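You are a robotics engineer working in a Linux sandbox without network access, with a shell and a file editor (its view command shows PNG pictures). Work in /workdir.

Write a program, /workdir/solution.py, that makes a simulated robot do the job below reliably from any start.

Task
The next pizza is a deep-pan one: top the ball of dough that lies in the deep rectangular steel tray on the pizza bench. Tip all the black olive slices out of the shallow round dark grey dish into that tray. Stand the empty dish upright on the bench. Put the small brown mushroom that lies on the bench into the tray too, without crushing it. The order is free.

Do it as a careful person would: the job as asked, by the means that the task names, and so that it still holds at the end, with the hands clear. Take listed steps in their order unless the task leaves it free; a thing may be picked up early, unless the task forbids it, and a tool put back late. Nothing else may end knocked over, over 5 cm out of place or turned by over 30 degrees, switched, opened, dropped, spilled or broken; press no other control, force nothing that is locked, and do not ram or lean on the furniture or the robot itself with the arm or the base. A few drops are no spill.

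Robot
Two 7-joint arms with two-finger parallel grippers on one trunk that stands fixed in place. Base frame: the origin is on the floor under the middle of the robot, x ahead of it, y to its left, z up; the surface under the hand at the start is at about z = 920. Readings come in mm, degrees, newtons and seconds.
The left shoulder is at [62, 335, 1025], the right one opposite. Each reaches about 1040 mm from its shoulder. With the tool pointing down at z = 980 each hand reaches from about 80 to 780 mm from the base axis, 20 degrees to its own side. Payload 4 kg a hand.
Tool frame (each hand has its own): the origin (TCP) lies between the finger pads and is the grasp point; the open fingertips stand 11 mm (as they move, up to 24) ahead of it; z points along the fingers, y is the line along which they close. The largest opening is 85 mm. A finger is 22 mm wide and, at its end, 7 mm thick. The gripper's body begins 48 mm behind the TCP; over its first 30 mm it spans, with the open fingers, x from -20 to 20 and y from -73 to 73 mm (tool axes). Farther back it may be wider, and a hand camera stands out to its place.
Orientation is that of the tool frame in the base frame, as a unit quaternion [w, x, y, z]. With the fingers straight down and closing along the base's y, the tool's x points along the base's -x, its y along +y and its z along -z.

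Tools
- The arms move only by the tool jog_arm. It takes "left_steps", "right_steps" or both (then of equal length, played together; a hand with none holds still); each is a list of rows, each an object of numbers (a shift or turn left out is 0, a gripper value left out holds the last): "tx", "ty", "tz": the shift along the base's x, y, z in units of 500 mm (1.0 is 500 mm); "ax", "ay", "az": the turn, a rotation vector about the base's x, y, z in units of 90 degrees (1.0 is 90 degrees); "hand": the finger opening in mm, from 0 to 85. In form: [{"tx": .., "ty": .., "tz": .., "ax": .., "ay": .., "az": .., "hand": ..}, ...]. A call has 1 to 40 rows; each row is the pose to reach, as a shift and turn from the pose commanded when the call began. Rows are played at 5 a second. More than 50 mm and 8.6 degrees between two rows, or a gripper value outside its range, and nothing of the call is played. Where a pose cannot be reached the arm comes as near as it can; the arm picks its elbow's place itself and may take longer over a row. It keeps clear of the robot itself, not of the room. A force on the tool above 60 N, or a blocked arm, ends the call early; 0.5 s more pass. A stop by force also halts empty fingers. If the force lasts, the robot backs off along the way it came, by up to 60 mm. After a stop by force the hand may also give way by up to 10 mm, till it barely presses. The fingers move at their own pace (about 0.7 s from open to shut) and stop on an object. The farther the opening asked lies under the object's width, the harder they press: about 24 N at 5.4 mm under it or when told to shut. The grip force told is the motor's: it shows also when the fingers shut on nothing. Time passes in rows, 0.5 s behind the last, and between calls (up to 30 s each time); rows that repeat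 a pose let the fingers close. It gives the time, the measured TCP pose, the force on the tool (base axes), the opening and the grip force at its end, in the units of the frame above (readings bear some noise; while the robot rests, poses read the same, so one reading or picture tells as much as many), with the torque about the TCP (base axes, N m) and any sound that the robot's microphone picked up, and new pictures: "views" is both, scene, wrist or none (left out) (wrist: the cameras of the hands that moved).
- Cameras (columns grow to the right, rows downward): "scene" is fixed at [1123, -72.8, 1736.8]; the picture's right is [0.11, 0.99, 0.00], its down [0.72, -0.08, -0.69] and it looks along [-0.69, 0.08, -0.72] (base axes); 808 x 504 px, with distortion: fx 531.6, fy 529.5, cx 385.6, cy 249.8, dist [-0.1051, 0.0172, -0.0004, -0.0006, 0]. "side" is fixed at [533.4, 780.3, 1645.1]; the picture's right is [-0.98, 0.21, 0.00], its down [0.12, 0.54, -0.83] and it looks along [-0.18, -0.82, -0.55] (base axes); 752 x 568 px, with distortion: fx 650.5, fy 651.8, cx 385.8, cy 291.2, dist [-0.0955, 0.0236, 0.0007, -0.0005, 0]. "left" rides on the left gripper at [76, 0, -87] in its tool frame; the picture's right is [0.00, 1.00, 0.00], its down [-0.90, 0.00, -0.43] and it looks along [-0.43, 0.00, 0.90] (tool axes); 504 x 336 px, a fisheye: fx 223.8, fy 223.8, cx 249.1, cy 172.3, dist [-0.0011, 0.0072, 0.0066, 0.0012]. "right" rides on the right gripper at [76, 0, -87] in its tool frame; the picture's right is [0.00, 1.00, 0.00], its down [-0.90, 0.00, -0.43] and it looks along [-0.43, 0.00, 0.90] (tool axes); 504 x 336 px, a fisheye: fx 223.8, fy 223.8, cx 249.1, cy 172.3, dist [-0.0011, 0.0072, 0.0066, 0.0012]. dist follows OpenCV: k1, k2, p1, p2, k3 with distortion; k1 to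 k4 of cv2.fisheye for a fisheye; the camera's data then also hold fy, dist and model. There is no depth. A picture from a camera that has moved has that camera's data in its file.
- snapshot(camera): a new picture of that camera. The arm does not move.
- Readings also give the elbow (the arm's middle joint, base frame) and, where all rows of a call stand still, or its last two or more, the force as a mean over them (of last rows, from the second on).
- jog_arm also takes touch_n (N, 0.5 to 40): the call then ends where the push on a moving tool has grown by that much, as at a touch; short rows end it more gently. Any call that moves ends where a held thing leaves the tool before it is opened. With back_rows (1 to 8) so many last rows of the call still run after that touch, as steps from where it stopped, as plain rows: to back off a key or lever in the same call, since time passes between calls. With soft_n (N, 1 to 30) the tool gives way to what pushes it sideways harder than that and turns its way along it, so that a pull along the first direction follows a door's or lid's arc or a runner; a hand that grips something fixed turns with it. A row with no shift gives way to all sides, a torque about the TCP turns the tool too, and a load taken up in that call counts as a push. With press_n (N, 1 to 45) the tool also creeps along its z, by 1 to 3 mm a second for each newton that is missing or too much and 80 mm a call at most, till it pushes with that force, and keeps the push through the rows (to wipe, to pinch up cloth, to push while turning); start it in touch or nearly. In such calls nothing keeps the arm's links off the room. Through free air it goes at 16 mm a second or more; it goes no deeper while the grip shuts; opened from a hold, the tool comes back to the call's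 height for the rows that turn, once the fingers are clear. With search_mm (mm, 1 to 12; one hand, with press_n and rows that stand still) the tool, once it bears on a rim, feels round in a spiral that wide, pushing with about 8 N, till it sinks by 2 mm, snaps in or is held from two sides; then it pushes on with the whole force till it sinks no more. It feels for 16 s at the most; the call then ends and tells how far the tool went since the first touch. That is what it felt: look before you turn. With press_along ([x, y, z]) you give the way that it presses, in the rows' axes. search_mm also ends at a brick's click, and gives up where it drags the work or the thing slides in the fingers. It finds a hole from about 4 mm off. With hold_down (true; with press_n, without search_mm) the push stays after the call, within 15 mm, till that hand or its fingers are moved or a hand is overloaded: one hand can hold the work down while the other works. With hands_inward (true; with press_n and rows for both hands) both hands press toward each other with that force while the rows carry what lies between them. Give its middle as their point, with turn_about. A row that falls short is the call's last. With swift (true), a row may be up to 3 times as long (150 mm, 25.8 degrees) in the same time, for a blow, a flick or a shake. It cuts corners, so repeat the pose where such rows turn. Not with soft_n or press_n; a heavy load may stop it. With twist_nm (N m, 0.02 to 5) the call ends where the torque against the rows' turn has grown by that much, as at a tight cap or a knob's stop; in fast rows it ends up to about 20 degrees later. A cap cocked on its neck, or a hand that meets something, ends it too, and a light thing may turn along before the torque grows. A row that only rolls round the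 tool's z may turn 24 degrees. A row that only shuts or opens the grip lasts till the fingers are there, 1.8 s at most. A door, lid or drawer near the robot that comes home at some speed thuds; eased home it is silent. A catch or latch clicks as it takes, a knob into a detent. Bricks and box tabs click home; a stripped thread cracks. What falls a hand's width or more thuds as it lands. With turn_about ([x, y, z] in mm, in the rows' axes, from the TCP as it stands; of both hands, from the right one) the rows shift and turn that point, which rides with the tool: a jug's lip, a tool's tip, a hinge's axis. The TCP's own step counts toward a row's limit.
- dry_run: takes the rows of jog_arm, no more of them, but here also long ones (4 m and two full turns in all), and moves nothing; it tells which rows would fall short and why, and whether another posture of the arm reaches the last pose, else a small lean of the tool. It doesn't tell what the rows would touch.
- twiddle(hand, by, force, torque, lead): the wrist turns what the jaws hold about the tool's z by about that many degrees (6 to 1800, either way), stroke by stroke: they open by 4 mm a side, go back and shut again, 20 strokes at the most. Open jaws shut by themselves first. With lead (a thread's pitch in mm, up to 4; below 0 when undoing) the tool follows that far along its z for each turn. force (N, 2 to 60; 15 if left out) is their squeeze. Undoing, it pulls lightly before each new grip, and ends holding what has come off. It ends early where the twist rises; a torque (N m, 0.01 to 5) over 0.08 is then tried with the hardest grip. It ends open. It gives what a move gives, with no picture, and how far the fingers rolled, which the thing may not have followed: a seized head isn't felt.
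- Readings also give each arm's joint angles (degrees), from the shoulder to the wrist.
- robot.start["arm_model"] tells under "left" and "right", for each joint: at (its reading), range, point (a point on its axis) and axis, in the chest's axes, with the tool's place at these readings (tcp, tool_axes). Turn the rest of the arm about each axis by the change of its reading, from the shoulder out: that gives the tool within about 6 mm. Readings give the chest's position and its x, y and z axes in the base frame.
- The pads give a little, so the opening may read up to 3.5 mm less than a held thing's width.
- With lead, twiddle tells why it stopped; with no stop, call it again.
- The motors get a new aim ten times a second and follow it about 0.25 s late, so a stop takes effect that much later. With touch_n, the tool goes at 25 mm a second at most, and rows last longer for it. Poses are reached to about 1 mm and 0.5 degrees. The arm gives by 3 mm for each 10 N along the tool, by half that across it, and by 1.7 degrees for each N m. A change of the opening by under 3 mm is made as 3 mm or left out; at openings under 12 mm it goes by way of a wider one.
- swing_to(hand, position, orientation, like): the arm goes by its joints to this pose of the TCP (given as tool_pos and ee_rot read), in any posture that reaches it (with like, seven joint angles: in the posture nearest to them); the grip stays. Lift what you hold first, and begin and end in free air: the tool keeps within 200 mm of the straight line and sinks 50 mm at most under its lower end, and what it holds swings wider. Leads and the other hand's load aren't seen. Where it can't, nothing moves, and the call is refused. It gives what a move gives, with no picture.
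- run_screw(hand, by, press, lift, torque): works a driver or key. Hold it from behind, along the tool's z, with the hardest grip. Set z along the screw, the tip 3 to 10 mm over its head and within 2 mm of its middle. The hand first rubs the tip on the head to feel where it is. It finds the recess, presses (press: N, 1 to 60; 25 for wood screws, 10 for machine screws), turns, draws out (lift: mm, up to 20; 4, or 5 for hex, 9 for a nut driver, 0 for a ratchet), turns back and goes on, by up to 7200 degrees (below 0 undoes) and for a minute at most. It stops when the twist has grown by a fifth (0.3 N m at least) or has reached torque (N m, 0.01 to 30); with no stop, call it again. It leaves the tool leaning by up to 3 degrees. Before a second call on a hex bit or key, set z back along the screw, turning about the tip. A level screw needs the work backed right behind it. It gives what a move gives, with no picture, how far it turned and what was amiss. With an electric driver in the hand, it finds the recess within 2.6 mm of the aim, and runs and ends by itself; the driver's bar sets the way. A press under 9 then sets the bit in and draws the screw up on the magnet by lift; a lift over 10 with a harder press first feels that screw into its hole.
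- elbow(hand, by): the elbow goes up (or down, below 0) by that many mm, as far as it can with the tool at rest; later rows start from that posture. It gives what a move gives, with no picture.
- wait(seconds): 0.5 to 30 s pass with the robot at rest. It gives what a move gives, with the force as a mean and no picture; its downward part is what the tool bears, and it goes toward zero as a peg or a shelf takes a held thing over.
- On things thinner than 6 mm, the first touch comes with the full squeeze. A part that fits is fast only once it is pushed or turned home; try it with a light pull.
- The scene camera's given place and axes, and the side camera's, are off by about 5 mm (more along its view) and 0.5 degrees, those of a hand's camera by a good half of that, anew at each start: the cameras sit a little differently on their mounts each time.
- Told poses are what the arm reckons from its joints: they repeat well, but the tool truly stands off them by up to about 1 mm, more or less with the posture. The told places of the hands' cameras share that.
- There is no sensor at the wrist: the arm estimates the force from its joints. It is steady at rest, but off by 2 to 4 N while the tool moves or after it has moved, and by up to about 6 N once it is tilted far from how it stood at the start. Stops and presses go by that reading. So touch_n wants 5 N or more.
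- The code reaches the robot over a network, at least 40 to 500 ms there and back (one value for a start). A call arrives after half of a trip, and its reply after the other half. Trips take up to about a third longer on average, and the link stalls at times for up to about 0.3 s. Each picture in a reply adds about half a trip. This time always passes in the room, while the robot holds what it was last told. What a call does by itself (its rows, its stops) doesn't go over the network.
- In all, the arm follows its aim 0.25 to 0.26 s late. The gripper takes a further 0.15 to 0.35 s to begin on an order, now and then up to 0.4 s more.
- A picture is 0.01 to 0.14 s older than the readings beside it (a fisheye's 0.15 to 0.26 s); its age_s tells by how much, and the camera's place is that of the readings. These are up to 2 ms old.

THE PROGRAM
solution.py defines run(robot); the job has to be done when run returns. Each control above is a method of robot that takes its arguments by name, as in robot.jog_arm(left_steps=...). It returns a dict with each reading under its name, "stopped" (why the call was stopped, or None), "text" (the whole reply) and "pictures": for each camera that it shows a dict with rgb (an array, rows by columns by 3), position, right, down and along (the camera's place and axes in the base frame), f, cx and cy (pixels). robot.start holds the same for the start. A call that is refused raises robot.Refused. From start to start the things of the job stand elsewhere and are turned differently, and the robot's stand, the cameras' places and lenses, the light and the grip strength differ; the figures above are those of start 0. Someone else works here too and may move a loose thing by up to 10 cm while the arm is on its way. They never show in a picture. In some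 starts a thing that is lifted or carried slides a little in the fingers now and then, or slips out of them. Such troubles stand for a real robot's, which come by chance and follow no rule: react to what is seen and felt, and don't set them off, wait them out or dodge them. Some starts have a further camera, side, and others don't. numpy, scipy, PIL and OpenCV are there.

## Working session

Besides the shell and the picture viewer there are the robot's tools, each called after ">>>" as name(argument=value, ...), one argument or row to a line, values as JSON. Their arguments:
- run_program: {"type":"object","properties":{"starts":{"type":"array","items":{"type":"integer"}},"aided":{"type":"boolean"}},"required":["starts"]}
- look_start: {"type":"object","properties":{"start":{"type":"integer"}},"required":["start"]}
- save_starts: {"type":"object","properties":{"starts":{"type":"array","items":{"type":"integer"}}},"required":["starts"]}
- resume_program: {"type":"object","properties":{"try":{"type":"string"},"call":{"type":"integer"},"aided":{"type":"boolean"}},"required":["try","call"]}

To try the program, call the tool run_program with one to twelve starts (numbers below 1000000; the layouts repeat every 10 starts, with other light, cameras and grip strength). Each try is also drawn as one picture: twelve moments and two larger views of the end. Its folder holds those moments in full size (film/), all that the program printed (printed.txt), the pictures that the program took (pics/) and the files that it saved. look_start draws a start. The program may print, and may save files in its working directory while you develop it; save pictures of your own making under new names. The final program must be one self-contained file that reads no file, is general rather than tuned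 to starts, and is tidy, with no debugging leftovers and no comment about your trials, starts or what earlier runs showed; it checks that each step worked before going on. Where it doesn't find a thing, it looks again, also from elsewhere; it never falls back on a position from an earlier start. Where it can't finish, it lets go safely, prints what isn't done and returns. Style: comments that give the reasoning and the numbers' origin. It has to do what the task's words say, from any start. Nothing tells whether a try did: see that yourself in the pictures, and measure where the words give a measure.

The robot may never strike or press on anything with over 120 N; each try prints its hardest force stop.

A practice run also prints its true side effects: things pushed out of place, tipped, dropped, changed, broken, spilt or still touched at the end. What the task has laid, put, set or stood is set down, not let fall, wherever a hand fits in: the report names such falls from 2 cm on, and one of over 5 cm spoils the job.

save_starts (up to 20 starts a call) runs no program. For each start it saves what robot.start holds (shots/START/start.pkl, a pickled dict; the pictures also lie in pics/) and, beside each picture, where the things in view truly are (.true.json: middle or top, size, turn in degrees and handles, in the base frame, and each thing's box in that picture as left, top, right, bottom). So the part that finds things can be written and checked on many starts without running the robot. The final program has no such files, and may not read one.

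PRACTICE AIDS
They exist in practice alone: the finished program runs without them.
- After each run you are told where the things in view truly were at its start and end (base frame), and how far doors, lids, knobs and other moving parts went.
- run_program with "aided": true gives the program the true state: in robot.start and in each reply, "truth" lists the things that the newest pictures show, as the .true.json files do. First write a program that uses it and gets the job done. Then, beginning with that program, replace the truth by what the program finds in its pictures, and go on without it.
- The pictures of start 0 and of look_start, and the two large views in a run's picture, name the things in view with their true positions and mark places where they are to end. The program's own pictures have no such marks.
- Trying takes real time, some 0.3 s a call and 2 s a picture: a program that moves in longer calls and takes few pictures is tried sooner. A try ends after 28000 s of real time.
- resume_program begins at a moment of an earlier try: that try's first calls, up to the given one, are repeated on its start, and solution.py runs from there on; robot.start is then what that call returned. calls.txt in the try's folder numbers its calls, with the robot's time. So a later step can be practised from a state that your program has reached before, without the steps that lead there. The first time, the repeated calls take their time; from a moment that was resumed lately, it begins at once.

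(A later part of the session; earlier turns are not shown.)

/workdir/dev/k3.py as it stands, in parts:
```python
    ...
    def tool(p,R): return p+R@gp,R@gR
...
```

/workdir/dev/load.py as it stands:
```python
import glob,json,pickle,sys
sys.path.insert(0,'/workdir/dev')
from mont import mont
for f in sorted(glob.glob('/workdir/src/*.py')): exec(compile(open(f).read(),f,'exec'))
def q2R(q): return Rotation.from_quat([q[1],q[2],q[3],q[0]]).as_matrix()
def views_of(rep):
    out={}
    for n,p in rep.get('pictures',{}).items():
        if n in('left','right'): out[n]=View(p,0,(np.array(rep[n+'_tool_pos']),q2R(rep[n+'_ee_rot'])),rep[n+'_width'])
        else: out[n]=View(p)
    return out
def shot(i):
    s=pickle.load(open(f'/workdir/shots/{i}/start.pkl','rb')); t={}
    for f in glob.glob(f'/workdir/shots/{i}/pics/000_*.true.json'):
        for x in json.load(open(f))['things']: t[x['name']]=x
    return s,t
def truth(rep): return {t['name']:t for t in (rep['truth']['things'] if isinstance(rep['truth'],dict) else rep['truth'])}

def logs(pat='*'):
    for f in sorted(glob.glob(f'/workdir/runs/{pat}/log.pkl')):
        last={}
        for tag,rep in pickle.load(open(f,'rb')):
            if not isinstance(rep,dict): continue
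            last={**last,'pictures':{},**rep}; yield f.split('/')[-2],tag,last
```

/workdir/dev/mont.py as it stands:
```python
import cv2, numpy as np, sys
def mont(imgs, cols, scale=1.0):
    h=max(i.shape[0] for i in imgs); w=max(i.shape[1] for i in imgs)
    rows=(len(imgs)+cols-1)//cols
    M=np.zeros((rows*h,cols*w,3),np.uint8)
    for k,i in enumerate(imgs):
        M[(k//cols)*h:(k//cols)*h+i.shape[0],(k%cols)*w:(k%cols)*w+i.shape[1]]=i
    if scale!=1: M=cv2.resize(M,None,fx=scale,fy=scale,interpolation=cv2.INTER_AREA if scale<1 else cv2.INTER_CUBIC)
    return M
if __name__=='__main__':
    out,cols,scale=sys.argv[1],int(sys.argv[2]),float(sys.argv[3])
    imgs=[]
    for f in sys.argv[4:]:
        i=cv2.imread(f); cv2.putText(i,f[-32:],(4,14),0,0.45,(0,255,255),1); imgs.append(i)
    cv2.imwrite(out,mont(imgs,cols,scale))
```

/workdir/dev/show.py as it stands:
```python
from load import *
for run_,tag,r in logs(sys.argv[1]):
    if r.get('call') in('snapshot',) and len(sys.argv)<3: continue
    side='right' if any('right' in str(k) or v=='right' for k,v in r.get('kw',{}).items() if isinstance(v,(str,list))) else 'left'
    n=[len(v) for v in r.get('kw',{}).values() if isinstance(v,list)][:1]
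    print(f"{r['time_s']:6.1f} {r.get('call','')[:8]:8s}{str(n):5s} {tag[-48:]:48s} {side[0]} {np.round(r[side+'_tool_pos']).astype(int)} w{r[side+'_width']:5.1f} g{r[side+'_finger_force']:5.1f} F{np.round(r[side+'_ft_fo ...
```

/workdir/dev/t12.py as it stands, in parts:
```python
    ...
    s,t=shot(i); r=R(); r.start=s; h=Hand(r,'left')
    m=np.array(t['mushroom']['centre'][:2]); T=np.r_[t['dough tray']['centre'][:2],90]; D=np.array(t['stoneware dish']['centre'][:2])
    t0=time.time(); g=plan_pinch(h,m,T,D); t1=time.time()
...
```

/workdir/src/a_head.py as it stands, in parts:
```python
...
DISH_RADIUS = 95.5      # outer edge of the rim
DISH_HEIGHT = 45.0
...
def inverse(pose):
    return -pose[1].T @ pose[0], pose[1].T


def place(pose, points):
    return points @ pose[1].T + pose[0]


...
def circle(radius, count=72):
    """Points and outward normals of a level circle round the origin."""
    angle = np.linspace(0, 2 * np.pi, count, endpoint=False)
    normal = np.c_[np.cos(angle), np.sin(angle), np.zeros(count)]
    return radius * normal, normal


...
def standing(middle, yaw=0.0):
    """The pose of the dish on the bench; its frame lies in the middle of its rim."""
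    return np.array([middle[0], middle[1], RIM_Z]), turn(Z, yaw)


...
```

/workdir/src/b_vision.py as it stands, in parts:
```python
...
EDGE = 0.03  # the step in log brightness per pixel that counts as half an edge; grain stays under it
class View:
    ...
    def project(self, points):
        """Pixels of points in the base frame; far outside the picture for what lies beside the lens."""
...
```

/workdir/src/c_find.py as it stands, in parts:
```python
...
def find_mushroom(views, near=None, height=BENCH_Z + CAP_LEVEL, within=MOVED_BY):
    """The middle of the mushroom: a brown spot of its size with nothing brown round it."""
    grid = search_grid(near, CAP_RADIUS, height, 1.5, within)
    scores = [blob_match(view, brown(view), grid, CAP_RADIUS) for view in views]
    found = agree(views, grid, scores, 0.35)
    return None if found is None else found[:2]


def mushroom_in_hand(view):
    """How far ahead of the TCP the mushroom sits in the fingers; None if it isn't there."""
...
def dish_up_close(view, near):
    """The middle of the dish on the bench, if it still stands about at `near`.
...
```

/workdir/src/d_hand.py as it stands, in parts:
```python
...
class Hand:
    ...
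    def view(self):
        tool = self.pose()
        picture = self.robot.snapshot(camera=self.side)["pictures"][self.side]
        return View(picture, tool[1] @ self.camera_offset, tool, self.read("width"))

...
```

```bash
cd /workdir/dev; python3 show.py 013_start3 | head -75; echo; python3 show.py 013_start7 | head -52
```

```text
   0.0         []    start                                            l [ 341  158 1271] w 85.3 g  0.1 F[0. 0. 0.] 
   6.0 jog_arm [4]   move_mushroom/grip                               l [ 341  158 1271] w 72.4 g  0.1 F[ 0.   0.1 -0.1] 
   8.4 swing_to[3]   move_mushroom/close_in/park/swing                r [ 340 -370 1200] w 85.3 g  0.0 F[0.6 0.6 0.5] 
  10.7 jog_arm [8]   move_mushroom/close_in/move                      l [ 442   82 1097] w 72.4 g  0.1 F[ 0.6 -0.1  0.2] 
  12.0 jog_arm [2]   move_mushroom/close_in/move                      l [ 459   88 1049] w 72.4 g  0.0 F[-0.7 -1.1  2. ] 
  13.4 jog_arm [2]   move_mushroom/close_in/move                      l [ 468   92 1015] w 72.4 g  0.0 F[ 0.4 -0.7  0.2] 
  14.7 jog_arm [2]   move_mushroom/close_in/move                      l [476  95 986] w 72.4 g  0.1 F[ 0.5 -1.7 -0.6] 
  17.2 jog_arm [8]   move_mushroom/move                               l [485  98 952] w 72.4 g  0.0 F[ 0.8 -2.  -0.3] 
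  19.4 jog_arm [4]   move_mushroom/pinch/grip                         l [485  98 952] w 49.3 g  0.0 F[ 0.6 -1.8 -0.1] 
  21.2 jog_arm [4]   move_mushroom/pinch/grip                         l [485  98 952] w 54.4 g  0.0 F[ 0.6 -1.9 -0.2] 
  22.9 jog_arm [4]   move_mushroom/pinch/grip                         l [485  98 952] w 49.0 g  0.3 F[ 0.6 -2.1 -0.2] 
  24.8 jog_arm [4]   move_mushroom/pinch/grip                         l [485  98 952] w 53.6 g  0.1 F[ 0.5 -2.1 -0.2] 
  26.6 jog_arm [4]   move_mushroom/pinch/grip                         l [485  98 952] w 47.9 g  1.3 F[ 0.5 -1.8 -0.3] 
  28.7 jog_arm [4]   move_mushroom/grip                               l [485  98 952] w 64.1 g  0.1 F[ 0.5 -2.  -0.3] 
  30.8 jog_arm [7]   move_mushroom/rise/move                          l [ 485   98 1120] w 64.1 g  0.1 F[ 1.2 -1.  -2. ] 
  33.3 jog_arm [4]   move_mushroom/grip                               l [ 485   98 1120] w 72.0 g  0.1 F[ 1.1 -0.7 -1.4] 
  34.4 jog_arm [2]   move_mushroom/close_in/move                      l [ 445   81 1097] w 72.0 g  0.0 F[ 2.1 -1.3  0.4] 
  35.7 jog_arm [2]   move_mushroom/close_in/move                      l [ 460   86 1048] w 72.0 g  0.0 F[ 1.6 -1.5  0. ] 
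  37.0 jog_arm [2]   move_mushroom/close_in/move                      l [ 469   89 1015] w 72.0 g  0.0 F[ 1.9 -1.2 -0.8] 
  38.3 jog_arm [2]   move_mushroom/close_in/move                      l [478  94 986] w 72.0 g  0.0 F[ 1.2 -2.9  0. ] 
  40.6 jog_arm [7]   move_mushroom/move                               l [486  96 952] w 72.0 g  0.0 F[ 1.7 -2.2  0.7] 
  43.0 jog_arm [4]   move_mushroom/pinch/grip                         l [486  96 952] w 50.0 g  0.0 F[ 1.7 -2.3  0.6] 
  44.8 jog_arm [4]   move_mushroom/pinch/grip                         l [486  96 952] w 54.7 g  0.0 F[ 1.6 -2.3  0.7] 
  46.5 jog_arm [4]   move_mushroom/pinch/grip                         l [486  96 952] w 49.0 g  0.5 F[ 1.7 -2.2  0.5] 
  48.3 jog_arm [4]   move_mushroom/pinch/grip                         l [486  96 952] w 54.0 g  0.1 F[ 1.8 -2.2  0.7] 
  50.2 jog_arm [4]   move_mushroom/pinch/grip                         l [486  96 952] w 48.2 g  0.8 F[ 1.7 -2.   0.8] 
  52.0 jog_arm [4]   move_mushroom/pinch/grip                         l [486  96 952] w 53.3 g  0.0 F[ 1.6 -2.1  0.6] 
  53.9 jog_arm [4]   move_mushroom/pinch/grip                         l [486  96 952] w 47.5 g  2.4 F[ 1.4 -2.   1.3] 
  55.6 jog_arm [4]   move_mushroom/lay_mushroom/move                  l [479  93 982] w 47.5 g  2.3 F[ 0.6 -1.2  0.2] 
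  58.0 jog_arm [4]   move_mushroom/grip                               l [479  93 982] w 64.1 g  0.1 F[ 0.9 -0.9  0.6] 
  60.0 jog_arm [6]   move_mushroom/rise/move                          l [ 479   93 1120] w 64.1 g  0.1 F[ 2.2 -0.8  0.2] 
  62.7 jog_arm [4]   move_mushroom/grip                               l [ 479   93 1119] w 72.0 g  0.0 F[ 1.9 -1.   0.2] 
  64.2 jog_arm [4]   move_mushroom/close_in/move                      l [ 461  108 1102] w 72.0 g  0.0 F[ 1.1 -1.  -0.7] 
  65.6 jog_arm [2]   move_mushroom/close_in/move                      l [ 462  107 1052] w 72.0 g  0.0 F[ 1.3 -1.3  0. ] 
  66.9 jog_arm [2]   move_mushroom/close_in/move                      l [ 463  108 1016] w 72.0 g  0.0 F[ 0.3 -1.5  0. ] 
  68.0 jog_arm [1]   move_mushroom/close_in/move                      l [462 106 988] w 72.0 g  0.1 F[ 0.4 -1.9 -1.5] 
  70.6 jog_arm [8]   move_mushroom/move                               l [463 107 952] w 72.0 g  0.0 F[ 0.  -0.2 -0.5] 
  72.9 jog_arm [4]   move_mushroom/pinch/grip                         l [463 107 952] w 50.0 g  0.2 F[-0.1 -0.9  0. ] 
  74.7 jog_arm [4]   move_mushroom/pinch/grip                         l [463 107 952] w 54.7 g  0.0 F[-0.1 -0.9  0.1] 
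  76.6 jog_arm [4]   move_mushroom/pinch/grip                         l [463 107 952] w 49.0 g  0.1 F[ 0.  -0.9  0.2] 
  78.2 jog_arm [4]   move_mushroom/pinch/grip                         l [463 107 952] w 54.0 g  0.1 F[-0.3 -0.9  0.2] 
  80.1 jog_arm [4]   move_mushroom/pinch/grip                         l [463 107 952] w 47.9 g  0.0 F[-0.1 -0.7  0.3] 
  82.0 jog_arm [4]   move_mushroom/pinch/grip                         l [463 107 952] w 52.9 g  0.0 F[-0.2 -0.9  0.1] 
  83.8 jog_arm [4]   move_mushroom/pinch/grip                         l [463 107 952] w 46.8 g  0.1 F[-0.1 -0.9  0.1] 
  85.7 jog_arm [4]   move_mushroom/pinch/grip                         l [463 107 952] w 51.8 g  0.1 F[-0.1 -0.6  0.1] 
  87.5 jog_arm [4]   move_mushroom/pinch/grip                         l [463 107 952] w 46.1 g  0.1 F[ 0.1 -1.   0. ] 
  89.2 jog_arm [4]   move_mushroom/pinch/grip                         l [463 107 952] w 50.8 g  0.1 F[-0.1 -0.6  0.1] 
  91.0 jog_arm [4]   move_mushroom/pinch/grip                         l [463 107 952] w 44.6 g  0.0 F[ 0.  -0.8  0.2] 
  92.9 jog_arm [4]   move_mushroom/pinch/grip                         l [463 107 952] w 50.0 g  0.1 F[-0.1 -1.   0.1] 
  94.5 jog_arm [4]   move_mushroom/pinch/grip                         l [463 107 952] w 44.3 g  0.4 F[ 0.  -0.7  0.5] 
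  96.4 jog_arm [4]   move_mushroom/pinch/grip                         l [463 107 952] w 49.3 g  0.1 F[ 0. -1.  0.] 
  98.1 jog_arm [4]   move_mushroom/pinch/grip                         l [463 107 952] w 43.6 g  2.3 F[ 0.  -1.2  0.9] 
  99.8 jog_arm [4]   move_mushroom/lay_mushroom/move                  l [463 108 983] w 43.6 g  2.4 F[ 1.3 -0.5 -0.2] 
 101.7 jog_arm [5]   move_mushroom/lay_mushroom/rise/move             l [ 462  107 1090] w 43.6 g  2.4 F[ 1.2 -1.5 -0.2] 
 106.5 jog_arm [15]  move_mushroom/lay_mushroom/close_in/move         l [ 637   89 1117] w 43.6 g  2.8 F[-0.3 -0.4 -0.6] 
 108.9 jog_arm [2]   move_mushroom/lay_mushroom/close_in/move         l [ 636   91 1071] w 43.6 g  3.0 F[-0.4 -1.6  0.6] 
 111.1 jog_arm [2]   move_mushroom/lay_mushroom/close_in/move         l [ 636   91 1033] w 43.6 g  2.7 F[ 1.2 -1.6 -1.3] 
 116.5 jog_arm [16]  move_mushroom/lay_mushroom/move                  l [636  92 956] w 43.2 g  2.5 F[ 1.7 -1.1  2.2] 
 118.6 jog_arm [4]   move_mushroom/grip                               l [636  92 955] w 64.1 g  0.0 F[ 1.9 -1.4  0.9] 
 120.7 jog_arm [7]   move_mushroom/rise/move                          l [ 636   92 1119] w 64.1 g  0.2 F[ 1.1 -1.6 -1. ] 
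 122.4 jog_arm [1]   move_dish/park/swing/rise/move                   l [ 636   92 1140] w 64.1 g  0.2 F[ 0.3 -1.1 -0.9] 
 128.1 swing_to[3]   move_dish/park/swing                             l [ 340  370 1200] w 64.1 g  0.0 F[ 1.4 -1.   0.4] 
 128.1 dry_run [8]   move_dish/<genexpr>/plan_wall_grasp/can          r [ 340 -370 1200] w 85.3 g  0.2 F[0.5 0.8 0.2] 
 130.5 jog_arm [4]   move_dish/grip                                   r [ 340 -370 1200] w 25.6 g  0.0 F[0.6 0.7 0.2] 
 130.5 dry_run [8]   move_dish/close_in/plan/plan_wall_grasp/can      r [ 340 -370 1200] w 25.6 g  0.0 F[0.6 0.7 0.2] 
 133.5 jog_arm [11]  move_dish/close_in/move                          r [ 286  -64 1105] w 25.6 g  0.0 F[1.9 0.9 2.6] 
 135.2 jog_arm [2]   move_dish/close_in/move                          r [ 289  -60 1061] w 25.6 g  0.1 F[0.8 2.2 0.9] 
 136.6 jog_arm [2]   move_dish/close_in/move                          r [ 291  -62 1026] w 25.6 g  0.1 F[0.6 3.  0.9] 
 138.1 jog_arm [2]   move_dish/close_in/move                          r [290 -63 996] w 25.6 g  0.0 F[1.5 2.5 1.5] 
 140.3 jog_arm [6]   move_dish/take_wall/move                         r [304 -62 971] w 25.6 g  0.0 F[ 0.7  4.2 -0.2] 
 142.8 jog_arm [4]   move_dish/take_wall/grip                         r [303 -62 970] w  4.0 g 29.8 F[-0.8  2.9  1.4] 
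 144.4 jog_arm [4]   move_dish/take_wall/grip                         r [304 -62 971] w 13.0 g  0.0 F[0.6 2.7 0.3] 
 145.9 jog_arm [4]   move_dish/take_wall/move                         r [313 -62 954] w 13.0 g  0.0 F[0.6 4.  2. ] 
 147.8 jog_arm [4]   move_dish/take_wall/grip                         r [313 -62 954] w  4.3 g 30.8 F[0.7 1.5 1.4] 
 150.4 jog_arm [8]   move_dish/pour/carry/move                        r [ 312  -62 1085] w  4.7 g 30.9 F[ 0.5  2.2 -5.8] 

   0.0         []    start                                            l [ 309  214 1272] w 85.3 g  0.1 F[0. 0. 0.] 
   5.3 jog_arm [4]   move_mushroom/grip                               l [ 309  214 1272] w 72.4 g  0.1 F[ 0.   0.1 -0.1] 
   7.5 swing_to[3]   move_mushroom/close_in/park/swing                r [ 340 -370 1200] w 85.3 g  0.0 F[-0.4 -1.2  0.5] 
  10.0 jog_arm [9]   move_mushroom/close_in/move                      l [ 276  216 1102] w 72.4 g  0.1 F[ 0.8 -0.4  2.2] 
  11.1 jog_arm [2]   move_mushroom/close_in/move                      l [ 280  218 1051] w 72.4 g  0.0 F[0.3 0.4 1.2] 
  12.2 jog_arm [2]   move_mushroom/close_in/move                      l [ 280  219 1018] w 72.4 g  0.1 F[0.3 0.7 2. ] 
  13.3 jog_arm [2]   move_mushroom/close_in/move                      l [282 219 987] w 72.4 g  0.0 F[ 0.5 -0.2  1.7] 
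  15.6 jog_arm [8]   move_mushroom/move                               l [281 221 952] w 72.4 g  0.1 F[0.3 0.5 2.5] 
  17.5 jog_arm [4]   move_mushroom/pinch/grip                         l [281 221 952] w 49.7 g  0.7 F[0.5 0.3 2.9] 
  19.3 jog_arm [4]   move_mushroom/pinch/grip                         l [281 221 952] w 54.3 g  0.1 F[0.4 0.3 2.7] 
  20.8 jog_arm [4]   move_mushroom/pinch/grip                         l [281 221 952] w 49.1 g  0.5 F[0.4 0.5 3.3] 
  22.6 jog_arm [4]   move_mushroom/pinch/grip                         l [281 221 952] w 54.0 g  0.0 F[0.4 0.2 2.6] 
  24.4 jog_arm [4]   move_mushroom/pinch/grip                         l [281 221 952] w 48.9 g  1.9 F[0.4 0.2 3.2] 
  26.2 jog_arm [3]   move_mushroom/lay_mushroom/move                  l [281 220 982] w 45.1 g 16.4 F[0.4 0.3 2. ] 
  27.1 jog_arm [5]   move_mushroom/lay_mushroom/rise/move             l [ 281  220 1004] w 47.5 g  0.1 F[ 1.2 -0.9  1.8] stopped in row 2 (left hand): the held thing left the tool; the comman
  29.1 jog_arm [4]   move_mushroom/grip                               l [ 280  220 1004] w 64.0 g  0.0 F[ 1.3 -0.6  2. ] 
  30.7 jog_arm [5]   move_mushroom/rise/move                          l [ 281  221 1121] w 64.0 g  0.1 F[0.1 0.6 2.2] 
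  32.9 jog_arm [4]   move_mushroom/grip                               l [ 280  221 1120] w 72.4 g  0.1 F[0.2 0.6 2.1] 
  33.9 jog_arm [2]   move_mushroom/close_in/move                      l [ 292  194 1102] w 72.1 g  0.1 F[-0.5  0.7  2.6] 
  35.0 jog_arm [2]   move_mushroom/close_in/move                      l [ 293  195 1052] w 72.1 g  0.0 F[0.6 0.3 1.7] 
  36.2 jog_arm [2]   move_mushroom/close_in/move                      l [ 292  196 1018] w 72.1 g  0.0 F[0.3 0.5 2.3] 
  37.3 jog_arm [2]   move_mushroom/close_in/move                      l [293 196 987] w 72.1 g  0.1 F[0.9 0.  1.7] 
  39.6 jog_arm [8]   move_mushroom/move                               l [293 198 951] w 72.1 g  0.0 F[ 0.4 -0.7  2.4] 
  41.7 jog_arm [4]   move_mushroom/pinch/grip                         l [293 198 952] w 49.1 g  0.0 F[ 0.6 -0.7  2.5] 
  43.3 jog_arm [4]   move_mushroom/pinch/grip                         l [293 198 952] w 54.3 g  0.0 F[ 0.5 -0.8  2.5] 
  45.1 jog_arm [4]   move_mushroom/pinch/grip                         l [293 198 952] w 48.3 g  0.0 F[ 0.5 -0.7  2.6] 
  46.8 jog_arm [4]   move_mushroom/pinch/grip                         l [293 198 952] w 53.2 g  0.0 F[ 0.7 -0.8  2.4] 
  48.4 jog_arm [4]   move_mushroom/pinch/grip                         l [293 198 952] w 47.5 g  0.1 F[ 0.5 -0.8  2.5] 
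  50.0 jog_arm [4]   move_mushroom/pinch/grip                         l [293 198 952] w 52.4 g  0.1 F[ 0.5 -0.8  2.4] 
  51.7 jog_arm [4]   move_mushroom/pinch/grip                         l [293 198 952] w 46.7 g  0.8 F[ 0.5 -0.9  2.5] 
  53.3 jog_arm [4]   move_mushroom/pinch/grip                         l [293 198 952] w 52.1 g  0.1 F[ 0.5 -0.8  2.4] 
  56.0 jog_arm [4]   move_mushroom/pinch/grip                         l [293 198 952] w 46.4 g 19.1 F[ 0.5 -0.6  2.7] stopped in row 4 (left hand): the held thing left the tool; the comman
  57.5 jog_arm [4]   move_mushroom/lay_mushroom/move                  l [293 197 982] w 46.4 g  1.9 F[0.9 0.5 1.1] 
  59.2 jog_arm [5]   move_mushroom/lay_mushroom/rise/move             l [ 293  198 1091] w 46.4 g  1.6 F[-0.7  0.7  1.8] 
  64.6 jog_arm [22]  move_mushroom/lay_mushroom/close_in/move         l [ 532   -9 1111] w 46.4 g  2.1 F[ 0.  -0.6  1.1] 
  66.2 jog_arm [5]   move_mushroom/lay_mushroom/close_in/move         l [ 584  -53 1116] w 46.4 g  1.2 F[1.  0.1 2.1] 
  67.9 jog_arm [2]   move_mushroom/lay_mushroom/close_in/move         l [ 583  -54 1072] w 46.4 g  2.1 F[-0.3 -0.4  1.5] 
  69.6 jog_arm [2]   move_mushroom/lay_mushroom/close_in/move         l [ 585  -54 1033] w 46.4 g  2.1 F[-0.3  0.5  1.8] 
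  74.3 jog_arm [16]  move_mushroom/lay_mushroom/move                  l [584 -54 957] w 46.4 g  2.1 F[0.1 0.9 2.5] 
  76.0 jog_arm [4]   move_mushroom/grip                               l [584 -54 957] w 64.0 g  0.0 F[0.2 1.  2.7] 
  78.0 jog_arm [7]   move_mushroom/rise/move                          l [ 583  -55 1120] w 64.0 g  0.1 F[-0.9 -2.1  0.5] 
  79.3 jog_arm [1]   move_dish/park/swing/rise/move                   l [ 583  -54 1139] w 64.0 g  0.0 F[-1.  -1.3  1.7] 
  92.5 swing_to[3]   move_dish/park/swing                             l [ 340  370 1200] w 64.0 g  0.0 F[ 0.  -0.1  2.1] 
  92.5 dry_run [8]   move_dish/<genexpr>/plan_wall_grasp/can          r [ 340 -370 1200] w 85.3 g  0.1 F[-1.  -0.4  0.7] 
  94.7 jog_arm [4]   move_dish/grip                                   r [ 340 -370 1200] w 26.5 g  0.0 F[-0.8 -0.5  0.9] 
  94.7 dry_run [8]   move_dish/close_in/plan/plan_wall_grasp/can      r [ 340 -370 1200] w 26.5 g  0.0 F[-0.8 -0.5  0.9] 
  98.4 jog_arm [14]  move_dish/close_in/move                          r [ 242   22 1106] w 26.5 g  0.0 F[-0.4 -0.1  0.7] 
  99.6 jog_arm [2]   move_dish/close_in/move                          r [ 241   24 1060] w 26.5 g  0.0 F[0.  1.  2.9] 
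 100.8 jog_arm [2]   move_dish/close_in/move                          r [ 240   25 1025] w 26.5 g  0.0 F[-0.8  0.9  0.3] 
 101.8 jog_arm [1]   move_dish/close_in/move                          r [240  24 996] w 26.5 g  0.0 F[-0.8  0.9  0.2] 
 103.8 jog_arm [6]   move_dish/take_wall/move                         r [252  24 971] w 26.5 g  0.1 F[-1.5  0.   0.4] 
 105.6 jog_arm [4]   move_dish/take_wall/grip                         r [252  23 972] w  3.5 g 21.7 F[ 0.9 -1.6  2.6] Traceback (most recent call last):
  File "/workdir/dev/show.py", line 6, in <module>
    print(f"{r['time_s']:6.1f} {r.get('call','')[:8]:8s}{str(n):5s} {tag[-48:]:48s} {side[0]} {np.round(r[side+'_tool_pos']).astype(int)} w{r[side+'_width']:5.1f} g{r[side+'_finger_force']:5.1f} F{np.round(r[side+'_ft_force'],1)} {(r.get('stopped') or '')[:70]}")
    ~~~~~^^^^^^^^^^^^^^^^^^^^^^^^^^^^^^^^^^^^^^^^^^^^^^^^^^^^^^^^^^^^^^^^^^^^^^^^^^^^^^^^^^^^^^^^^^^^^^^^^^^^^^^^^^^^^^^^^^^^^^^^^^^^^^^^^^^^^^^^^^^^^^^^^^^^^^^^^^^^^^^^^^^^^^^^^^^^^^^^^^^^^^^^^^^^^^^^^^^^^^^^^^^^^^^^^^^^^^^^^^^^^^^^^^^^^^^^^^^^^^^^^^^^^^^^^^^^^^
BrokenPipeError: [Errno 32] Broken pipe
```

```bash
cd /workdir/dev; cat > t14.py <<'E'
from load import *
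ims=[]
for pat in ('013_start3','013_start7'):
  for run_,tag,r in logs(pat):
    if r.get('call')=='snapshot' and 'left' in r['pictures'] and 'move_mushroom' in tag:
        v=views_of(r)['left']; t=truth(r).get('mushroom')
        c=np.array(t['centre']) if t else None
        rel=None if t is None else place(inverse(v.tool),c).round(1)
        d=mushroom_in_hand(v) if 'lay' in tag or 'lambda' in tag else ''
        f=find_mushroom([v],c[:2],within=40) if t is not None and 'lay' not in tag else None
        print(run_,r['time_s'],tag[-40:],v.tool[0].round(),c,'rel',rel,d,None if f is None else (f-c[:2]).round(1), {k:t[k] for k in t if k not in('centre','name','box')} if t else '')
        if 'depth' in tag or 'lambda' in tag or v.tool[0][2]<960:
            im=r['pictures']['left']['rgb'][120:336,120:384].copy(); cv2.putText(im,f"{run_[-1]} {r['time_s']}",(2,12),0,0.45,(255,255,0),1); ims.append(im)
while len(ims)%5: ims.append(ims[0]*0)
cv2.imwrite('../v/a.png',np.vstack([np.hstack(ims[i:i+5]) for i in range(0,len(ims),5)])[:,:,::-1])
E
python3 t14.py
```

```text
013_start3 10.7 move_mushroom/close_in/look/view [ 442.   82. 1097.] [479.  99. 942.] rel [  1.3   2.9 159.7]  [ 4.8 -2. ] {'size': [50.0, 50.0, 44.0], 'yaw': -42.0, 'tilt': 0, 'foot_top_z': [920.0, 964.0]}
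013_start3 12.0 move_mushroom/close_in/look/view [ 459.   88. 1049.] [479.  99. 942.] rel [  6.1   3.5 109.1]  [ 5.  -0.6] {'size': [50.0, 50.0, 44.0], 'yaw': -42.0, 'tilt': 0, 'foot_top_z': [920.0, 964.0]}
013_start3 13.4 move_mushroom/close_in/look/view [ 468.   92. 1015.] [479.  99. 942.] rel [ 6.5  2.4 73.5]  [ 5.5 -0.5] {'size': [50.0, 50.0, 44.0], 'yaw': -42.0, 'tilt': 0, 'foot_top_z': [920.0, 964.0]}
013_start3 14.7 move_mushroom/close_in/look/view [476.  95. 986.] [479.  99. 942.] rel [ 7.3  2.4 43.2]  [ 6.4 -0.6] {'size': [50.0, 50.0, 44.0], 'yaw': -42.0, 'tilt': 0, 'foot_top_z': [920.0, 964.0]}
013_start3 17.2 move_mushroom/look/view [485.  98. 952.] [479.  99. 942.] rel [8.2 3.  8.4]  [ 1.6 -1.8] {'size': [50.0, 50.0, 44.0], 'yaw': -42.0, 'tilt': 0, 'foot_top_z': [920.0, 964.0]}
013_start3 26.6 move_mushroom/lay_mushroom/depth/view [485.  98. 952.] [480.  96. 942.] rel [ 8.2 -0.1  8.5] None None {'size': [50.0, 50.0, 44.0], 'yaw': -43.0, 'tilt': 0, 'foot_top_z': [920.0, 964.0]}
013_start3 34.4 move_mushroom/close_in/look/view [ 445.   81. 1097.] [480.  96. 942.] rel [  3.1   1.3 159.8]  [ 3.2 -1.5] {'size': [50.0, 50.0, 44.0], 'yaw': -43.0, 'tilt': 0, 'foot_top_z': [920.0, 964.0]}
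013_start3 35.7 move_mushroom/close_in/look/view [ 460.   86. 1048.] [480.  96. 942.] rel [  5.3   1.4 108.6]  [ 5.  -0.6] {'size': [50.0, 50.0, 44.0], 'yaw': -43.0, 'tilt': 0, 'foot_top_z': [920.0, 964.0]}
013_start3 37.0 move_mushroom/close_in/look/view [ 469.   89. 1015.] [480.  96. 942.] rel [ 6.4  3.  74. ]  [ 5.4 -0.4] {'size': [50.0, 50.0, 44.0], 'yaw': -43.0, 'tilt': 0, 'foot_top_z': [920.0, 964.0]}
013_start3 38.3 move_mushroom/close_in/look/view [478.  94. 986.] [480.  96. 942.] rel [ 8.3  1.5 42.8]  [6.6 0.3] {'size': [50.0, 50.0, 44.0], 'yaw': -43.0, 'tilt': 0, 'foot_top_z': [920.0, 964.0]}
013_start3 40.6 move_mushroom/look/view [486.  96. 952.] [480.  96. 942.] rel [8.3 2.5 7.6]  [ 1.  -1.2] {'size': [50.0, 50.0, 44.0], 'yaw': -43.0, 'tilt': 0, 'foot_top_z': [920.0, 964.0]}
013_start3 53.9 move_mushroom/lay_mushroom/depth/view [486.  96. 952.] [480.  93. 942.] rel [ 9.2 -0.2  7.8] 15.841223457622775 None {'size': [50.0, 50.0, 44.0], 'yaw': -43.0, 'tilt': 0, 'foot_top_z': [920.0, 964.0]}
013_start3 55.6 move_mushroom/lay_mushroom/depth/view [479.  93. 982.] [473.  91. 972.] rel [ 8.3 -0.   7.7] None None {'size': [50.0, 50.0, 44.0], 'yaw': -43.0, 'tilt': 1, 'foot_top_z': [950.0, 994.0]}
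013_start3 55.6 move_mushroom/<lambda>/view [479.  93. 982.] [473.  91. 972.] rel [ 8.3 -0.   7.7] None [23.3  6.5] {'size': [50.0, 50.0, 44.0], 'yaw': -43.0, 'tilt': 1, 'foot_top_z': [949.0, 994.0]}
013_start3 64.2 move_mushroom/close_in/look/view [ 461.  108. 1102.] [462. 108. 940.] rel [-1.400e+00 -1.000e-01  1.624e+02]  [-0.7 -0.7] {'size': [50.0, 50.0, 44.0], 'yaw': -34.0, 'tilt': 48, 'foot_top_z': [903.0, 976.0]}
013_start3 65.6 move_mushroom/close_in/look/view [ 462.  107. 1052.] [462. 108. 940.] rel [ -0.7   0.4 112. ]  [ 0.  -1.2] {'size': [50.0, 50.0, 44.0], 'yaw': -34.0, 'tilt': 48, 'foot_top_z': [903.0, 976.0]}
013_start3 66.9 move_mushroom/close_in/look/view [ 463.  108. 1016.] [462. 108. 940.] rel [ 1.1  0.6 76.5]  [ 0.8 -1. ] {'size': [50.0, 50.0, 44.0], 'yaw': -34.0, 'tilt': 48, 'foot_top_z': [903.0, 976.0]}
013_start3 68.0 move_mushroom/close_in/look/view [462. 106. 988.] [462. 108. 940.] rel [-0.2  1.7 47.6]  [ 1.  -0.5] {'size': [50.0, 50.0, 44.0], 'yaw': -34.0, 'tilt': 48, 'foot_top_z': [903.0, 976.0]}
013_start3 70.6 move_mushroom/look/view [463. 107. 952.] [462. 108. 940.] rel [ 0.9  0.9 11.6]  [ 3.2 -1.6] {'size': [50.0, 50.0, 44.0], 'yaw': -34.0, 'tilt': 48, 'foot_top_z': [903.0, 976.0]}
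013_start3 98.1 move_mushroom/lay_mushroom/depth/view [463. 107. 952.] [460. 105. 940.] rel [ 2.8 -2.  12. ] 5.165559625780261 None {'size': [50.0, 50.0, 44.0], 'yaw': -37.0, 'tilt': 48, 'foot_top_z': [903.0, 976.0]}
013_start3 99.8 move_mushroom/lay_mushroom/depth/view [463. 108. 983.] [460. 105. 970.] rel [ 2.7 -2.4 12.6] 7.335324544717153 None {'size': [50.0, 50.0, 44.0], 'yaw': -36.0, 'tilt': 49, 'foot_top_z': [933.0, 1006.0]}
013_start3 101.7 move_mushroom/lay_mushroom/depth/view [ 462.  107. 1090.] [ 460.  105. 1077.] rel [ 2.1 -2.3 12.7] 9.070327668282843 None {'size': [50.0, 50.0, 44.0], 'yaw': -36.0, 'tilt': 49, 'foot_top_z': [1041.0, 1113.0]}
013_start3 106.5 ay_mushroom/close_in/<lambda>/views/view [ 637.   89. 1117.] [ 641.   87. 1105.] rel [ 1.7 -2.1 12.9] 4.683226045211384 None {'size': [50.0, 50.0, 44.0], 'yaw': 79.0, 'tilt': 51, 'foot_top_z': [1065.0, 1144.0]}
013_start3 108.9 ay_mushroom/close_in/<lambda>/views/view [ 636.   91. 1071.] [ 639.   89. 1059.] rel [ 2.2 -2.1 11.9] 3.198034969982018 None {'size': [50.0, 50.0, 44.0], 'yaw': 75.0, 'tilt': 50, 'foot_top_z': [1021.0, 1096.0]}
013_start3 111.1 ay_mushroom/close_in/<lambda>/views/view [ 636.   91. 1033.] [ 639.   90. 1020.] rel [ 1.4 -2.7 12.7] 2.3812131158107803 None {'size': [50.0, 50.0, 44.0], 'yaw': 70.0, 'tilt': 49, 'foot_top_z': [984.0, 1057.0]}
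013_start3 111.1 move_mushroom/lay_mushroom/depth/view [ 636.   91. 1033.] [ 639.   90. 1020.] rel [ 1.4 -2.7 12.7] 2.155803452965557 None {'size': [50.0, 50.0, 44.0], 'yaw': 70.0, 'tilt': 49, 'foot_top_z': [984.0, 1057.0]}
013_start7 10.0 move_mushroom/close_in/look/view [ 276.  216. 1102.] [278. 220. 942.] rel [-3.700e+00 -1.000e-01  1.598e+02]  [ 2.2 -1.8] {'size': [50.0, 50.0, 44.0], 'yaw': 56.0, 'tilt': 0, 'foot_top_z': [920.0, 964.0]}
013_start7 11.1 move_mushroom/close_in/look/view [ 280.  218. 1051.] [278. 220. 942.] rel [ -0.5   3.1 109.3]  [ 2.5 -1.6] {'size': [50.0, 50.0, 44.0], 'yaw': 56.0, 'tilt': 0, 'foot_top_z': [920.0, 964.0]}
013_start7 12.2 move_mushroom/close_in/look/view [ 280.  219. 1018.] [278. 220. 942.] rel [ 0.1  2.9 75.9]  [ 3.4 -0.8] {'size': [50.0, 50.0, 44.0], 'yaw': 56.0, 'tilt': 0, 'foot_top_z': [920.0, 964.0]}
013_start7 13.3 move_mushroom/close_in/look/view [282. 219. 987.] [278. 220. 942.] rel [ 0.7  3.7 45. ]  [3.4 0.6] {'size': [50.0, 50.0, 44.0], 'yaw': 56.0, 'tilt': 0, 'foot_top_z': [920.0, 964.0]}
013_start7 15.6 move_mushroom/look/view [281. 221. 952.] [278. 220. 942.] rel [2.3 2.5 9.9]  [3.9 2.9] {'size': [50.0, 50.0, 44.0], 'yaw': 56.0, 'tilt': 0, 'foot_top_z': [920.0, 964.0]}
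013_start7 24.4 move_mushroom/lay_mushroom/depth/view [281. 221. 952.] [280. 219. 942.] rel [ 2.2  0.3 10.2] 1.0564492140989756 None {'size': [50.0, 50.0, 44.0], 'yaw': 56.0, 'tilt': 1, 'foot_top_z': [920.0, 965.0]}
013_start7 26.2 move_mushroom/lay_mushroom/depth/view [281. 220. 982.] [280. 219. 971.] rel [ 1.7  0.1 10.7] 2.285143318648437 None {'size': [50.0, 50.0, 44.0], 'yaw': 56.0, 'tilt': 1, 'foot_top_z': [949.0, 993.0]}
013_start7 27.1 oom/lay_mushroom/rise/move/<lambda>/view [ 281.  220. 1004.] [302. 198. 940.] rel [  9.3 -29.6  64.4] None None {'size': [50.0, 50.0, 44.0], 'yaw': -2.0, 'tilt': 57, 'foot_top_z': [900.0, 980.0]}
013_start7 27.1 move_mushroom/<lambda>/view [ 281.  220. 1004.] [307. 202. 940.] rel [  3.4 -32.1  64.4] None [ -5.1 -13.8] {'size': [50.0, 50.0, 44.0], 'yaw': -8.0, 'tilt': 54, 'foot_top_z': [899.0, 982.0]}
013_start7 33.9 move_mushroom/close_in/look/view [ 292.  194. 1102.] [292. 201. 939.] rel [ -5.6   3.3 162.5]  [ 1.2 -6.3] {'size': [50.0, 50.0, 44.0], 'yaw': -3.0, 'tilt': 50, 'foot_top_z': [903.0, 976.0]}
013_start7 35.0 move_mushroom/close_in/look/view [ 293.  195. 1052.] [292. 201. 939.] rel [ -4.5   3.9 112.6]  [ 0.6 -5. ] {'size': [50.0, 50.0, 44.0], 'yaw': -3.0, 'tilt': 50, 'foot_top_z': [903.0, 976.0]}
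013_start7 36.2 move_mushroom/close_in/look/view [ 292.  196. 1018.] [292. 201. 939.] rel [-4.5  3.5 78.8]  [ 0.6 -5. ] {'size': [50.0, 50.0, 44.0], 'yaw': -3.0, 'tilt': 50, 'foot_top_z': [903.0, 976.0]}
013_start7 37.3 move_mushroom/close_in/look/view [293. 196. 987.] [292. 201. 939.] rel [-4.   3.3 48.3]  [ 1.2 -3.2] {'size': [50.0, 50.0, 44.0], 'yaw': -3.0, 'tilt': 50, 'foot_top_z': [903.0, 976.0]}
013_start7 39.6 move_mushroom/look/view [293. 198. 951.] [292. 201. 939.] rel [-2.1  2.4 12.3]  [ 2.4 -1.6] {'size': [50.0, 50.0, 44.0], 'yaw': -3.0, 'tilt': 50, 'foot_top_z': [903.0, 976.0]}
013_start7 56.0 move_mushroom/lay_mushroom/depth/view [293. 198. 952.] [294. 200. 939.] rel [-2.3  0.5 12.8] 2.4828062778782964 None {'size': [50.0, 50.0, 44.0], 'yaw': -3.0, 'tilt': 50, 'foot_top_z': [903.0, 976.0]}
013_start7 57.5 move_mushroom/lay_mushroom/depth/view [293. 197. 982.] [293. 200. 970.] rel [-2.1  1.6 12. ] 1.4375591787439248 None {'size': [50.0, 50.0, 44.0], 'yaw': -3.0, 'tilt': 50, 'foot_top_z': [933.0, 1007.0]}
013_start7 59.2 move_mushroom/lay_mushroom/depth/view [ 293.  198. 1091.] [ 294.  201. 1078.] rel [-2.8  0.5 12.6] 1.837462150233364 None {'size': [50.0, 50.0, 44.0], 'yaw': -3.0, 'tilt': 50, 'foot_top_z': [1042.0, 1115.0]}
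013_start7 66.2 ay_mushroom/close_in/<lambda>/views/view [ 584.  -53. 1116.] [ 586.  -57. 1105.] rel [-2.3  0.4 12. ] -0.5842531940128026 None {'size': [50.0, 50.0, 44.0], 'yaw': -169.0, 'tilt': 59, 'foot_top_z': [1072.0, 1138.0]}
013_start7 67.9 ay_mushroom/close_in/<lambda>/views/view [ 583.  -54. 1072.] [ 585.  -57. 1060.] rel [-1.9  0.6 12.5] 7.087423076066088 None {'size': [50.0, 50.0, 44.0], 'yaw': -169.0, 'tilt': 56, 'foot_top_z': [1026.0, 1094.0]}
013_start7 69.6 ay_mushroom/close_in/<lambda>/views/view [ 585.  -54. 1033.] [ 585.  -56. 1020.] rel [-2.  -0.  12.9] 5.144778887139395 None {'size': [50.0, 50.0, 44.0], 'yaw': -169.0, 'tilt': 53, 'foot_top_z': [984.0, 1055.0]}
013_start7 69.6 move_mushroom/lay_mushroom/depth/view [ 585.  -54. 1033.] [ 585.  -56. 1020.] rel [-2.  -0.  12.9] 4.8760199064488745 None {'size': [50.0, 50.0, 44.0], 'yaw': -169.0, 'tilt': 53, 'foot_top_z': [984.0, 1055.0]}
```

View /workdir/v/a.png

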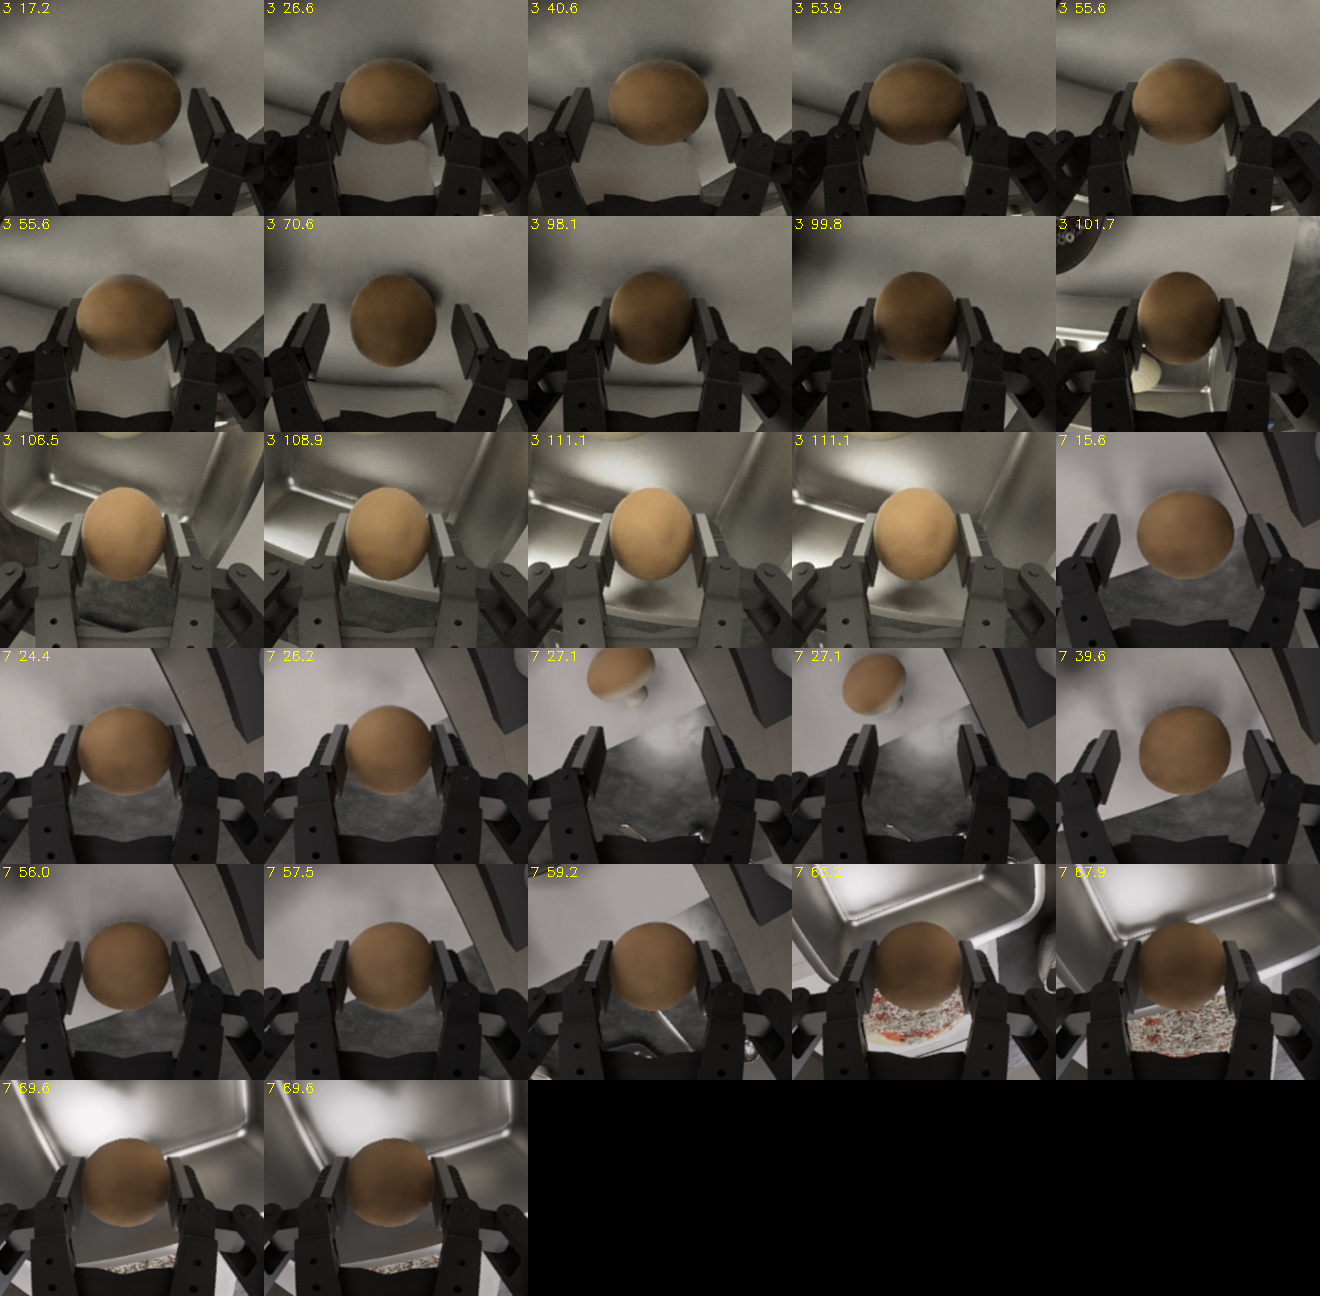

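```bash
cd /workdir/dev; cat > t15.py <<'E'
from load import *
for run_,tag,r in logs('013_start7'):
    if r.get('call')=='jog_arm' and r['time_s'] in (24.4,26.2,27.1,53.3,56.0,57.5):
        print('----',tag,[ {k:round(v,3) for k,v in x.items() if abs(v)>1e-3} for x in r['kw']['left_steps']])
        print('\n'.join(l for l in r['text'].split('\n') if not l.startswith(('right','chest','left_elbow','left_joint','left_ee','truth'))) [:900])
E
python3 t15.py; grep -n -i "slip\|slid" ../runs/013_start7/calls.txt | head; sed -n 18,34p ../runs/013_start7/calls.txt | cut -c1-200
```

```text
---- move_mushroom/pinch/grip [{'hand': 47.5}, {'hand': 47.5}, {'hand': 47.5}, {'hand': 47.5}]
time_s: 24.4
left_tool_pos: [281.3, 220.8, 952.2]
left_ft_force: [0.4, 0.2, 3.2]
left_mean force: [0.41, 0.34, 2.98]
left_moment: [-0.12, 0.08, 0.4]
left_width: 48.9
left_finger_force: 1.9
left joints allow a turn about the tool's z of: [80.0, -260.0]
---- move_mushroom/lay_mushroom/move [{'tz': 0.02}, {'tz': 0.04}, {'tz': 0.06, 'ay': 0.001}]
time_s: 26.2
left_tool_pos: [280.9, 220.4, 981.7]
left_ft_force: [0.4, 0.3, 2.0]
left_moment: [-0.28, -0.04, 0.24]
left_width: 45.1
left_finger_force: 16.4
left joints allow a turn about the tool's z of: [90.0, -260.0]
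---- move_mushroom/lay_mushroom/rise/move [{'tz': 0.043}, {'tz': 0.087}, {'tz': 0.13}, {'tz': 0.173}, {'tz': 0.217}]
time_s: 27.1
left_tool_pos: [280.6, 220.5, 1004.4]
left_ft_force: [1.2, -0.9, 1.8]
left_moment: [0.06, 0.18, 0.2]
left_width: 47.5
left_finger_force: 0.1
left joints allow a turn about the tool's z of: [90.0, -270.0]
stopped in row 2 (left hand): the held thing left the tool; the commanded pose is now the measured one
---- move_mushroom/pinch/grip [{'hand': 51.5}, {'hand': 51.5}, {'hand': 51.5}, {'hand': 51.5}]
time_s: 53.3
left_tool_pos: [293.1, 197.8, 951.6]
left_ft_force: [0.5, -0.8, 2.4]
left_mean force: [0.53, -0.69, 2.45]
left_moment: [-0.12, 0.03, 0.2]
left_width: 52.1
left_finger_force: 0.1
left joints allow a turn about the tool's z of: [80.0, -260.0]
---- move_mushroom/pinch/grip [{'hand': 45.5}, {'hand': 45.5}, {'hand': 45.5}, {'hand': 45.5}]
time_s: 56.0
left_tool_pos: [293.2, 197.8, 951.8]
left_ft_force: [0.5, -0.6, 2.7]
left_mean force: [0.39, -0.58, 2.77]
left_moment: [-0.13, 0.06, 0.19]
left_width: 46.4
left_finger_force: 19.1
left joints allow a turn about the tool's z of: [80.0, -260.0]
stopped in row 4 (left hand): the held thing left the tool; the commanded pose is now the measured one
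---- move_mushroom/lay_mushroom/move [{'tz': 0.015}, {'tz': 0.03}, {'tz': 0.045, 'az': -0.001}, {'tz': 0.06, 'az': -0.002}]
time_s: 57.5
left_tool_pos: [293.3, 197.4, 982.0]
left_ft_force: [0.9, 0.5, 1.1]
left_moment: [-0.18, 0.14, 0.29]
left_width: 46.4
left_finger_force: 1.9
left joints allow a turn about the tool's z of: [80.0, -260.0]
18 19.3 s jog_arm
19 20.8 s jog_arm
20 22.6 s jog_arm
21 24.4 s jog_arm
22 24.4 s snapshot
23 26.2 s jog_arm
24 26.3 s snapshot
25 27.1 s jog_arm
26 27.2 s snapshot
27 27.3 s snapshot
28 29.1 s jog_arm
29 30.7 s jog_arm
30 30.8 s snapshot
31 30.9 s snapshot
32 31.0 s snapshot
33 32.9 s jog_arm
34 33.9 s jog_arm
```

```bash
cd /workdir/dev; cat > t16.py <<'E'
from load import *
def oscore(view, dish):
    inside = np.zeros_like(view.free)
    cv2.fillPoly(inside, [view.project(place(dish, circle(DISH_RADIUS - 14)[0])).astype(np.int32)], 1)
    size = 4 * view.camera["f"] / np.linalg.norm(place(dish, -DISH_HEIGHT * Z) - view.position)  # 4 mm
    down, right = np.gradient(view.grey - ndimage.gaussian_filter(view.grey, size / 2))
    slope = (right + 1j * down) * (inside & view.free)
    field = slope ** 2 / (np.abs(slope) ** 2 + EDGE ** 2)
    e = ndimage.gaussian_filter(np.abs(field), size) - np.abs(ndimage.gaussian_filter(field, size))
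    return e,inside
ims=[]
for run_,tag,r in logs('01[23]*'):
    if r.get('call')=='snapshot' and tag=='dish_is_empty/view':
        v=views_of(r)['right']; t=truth(r)['stoneware dish']['centre']
        seen=dish_up_close(v,t)
        e,ins=oscore(v,standing(seen if seen is not None else t)); k=np.unravel_index(e.argmax(),e.shape)
        print(run_,r['time_s'],None if seen is None else (seen-t[:2]).round(1),e.max().round(2))
        im=r['pictures']['right']['rgb'].copy(); im=(255*(im/255)**0.7).astype(np.uint8)
        cv2.drawContours(im,cv2.findContours(ins,cv2.RETR_LIST,cv2.CHAIN_APPROX_NONE)[0],-1,(0,255,0),1); cv2.circle(im,(int(k[1]),int(k[0])),8,(255,0,0),1)
        im=im[20:300,90:410].copy(); cv2.putText(im,f"{run_[-1]} {e.max():.2f}",(2,12),0,0.45,(255,255,0),1); ims.append(im)
while len(ims)%4: ims.append(ims[0]*0)
cv2.imwrite('../v/a.png',np.vstack([np.hstack(ims[i:i+4]) for i in range(0,len(ims),4)])[:,:,::-1])
E
python3 t16.py
```

```text
012_start0 118.2 [ 2. -1.] 0.2
013_start2 129.8 [-1.  5.] 0.3
013_start3 191.6 [2.  1.5] 0.11
013_start4 127.3 [-1. -1.] 0.11
013_start5 135.6 [ 1.5 -2. ] 0.18
013_start6 119.2 [-4.  -0.5] 0.14
013_start7 150.1 [-2.5  3. ] 0.65
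013_start7 214.0 [-2.5  0.5] 0.62
013_start7 279.7 [-1.5  1.5] 0.63
013_start7 345.3 [-1.5  1. ] 0.27
013_start8 113.2 [ 2.5 -1.5] 0.61
013_start9 179.9 [3.  0.5] 0.1
```

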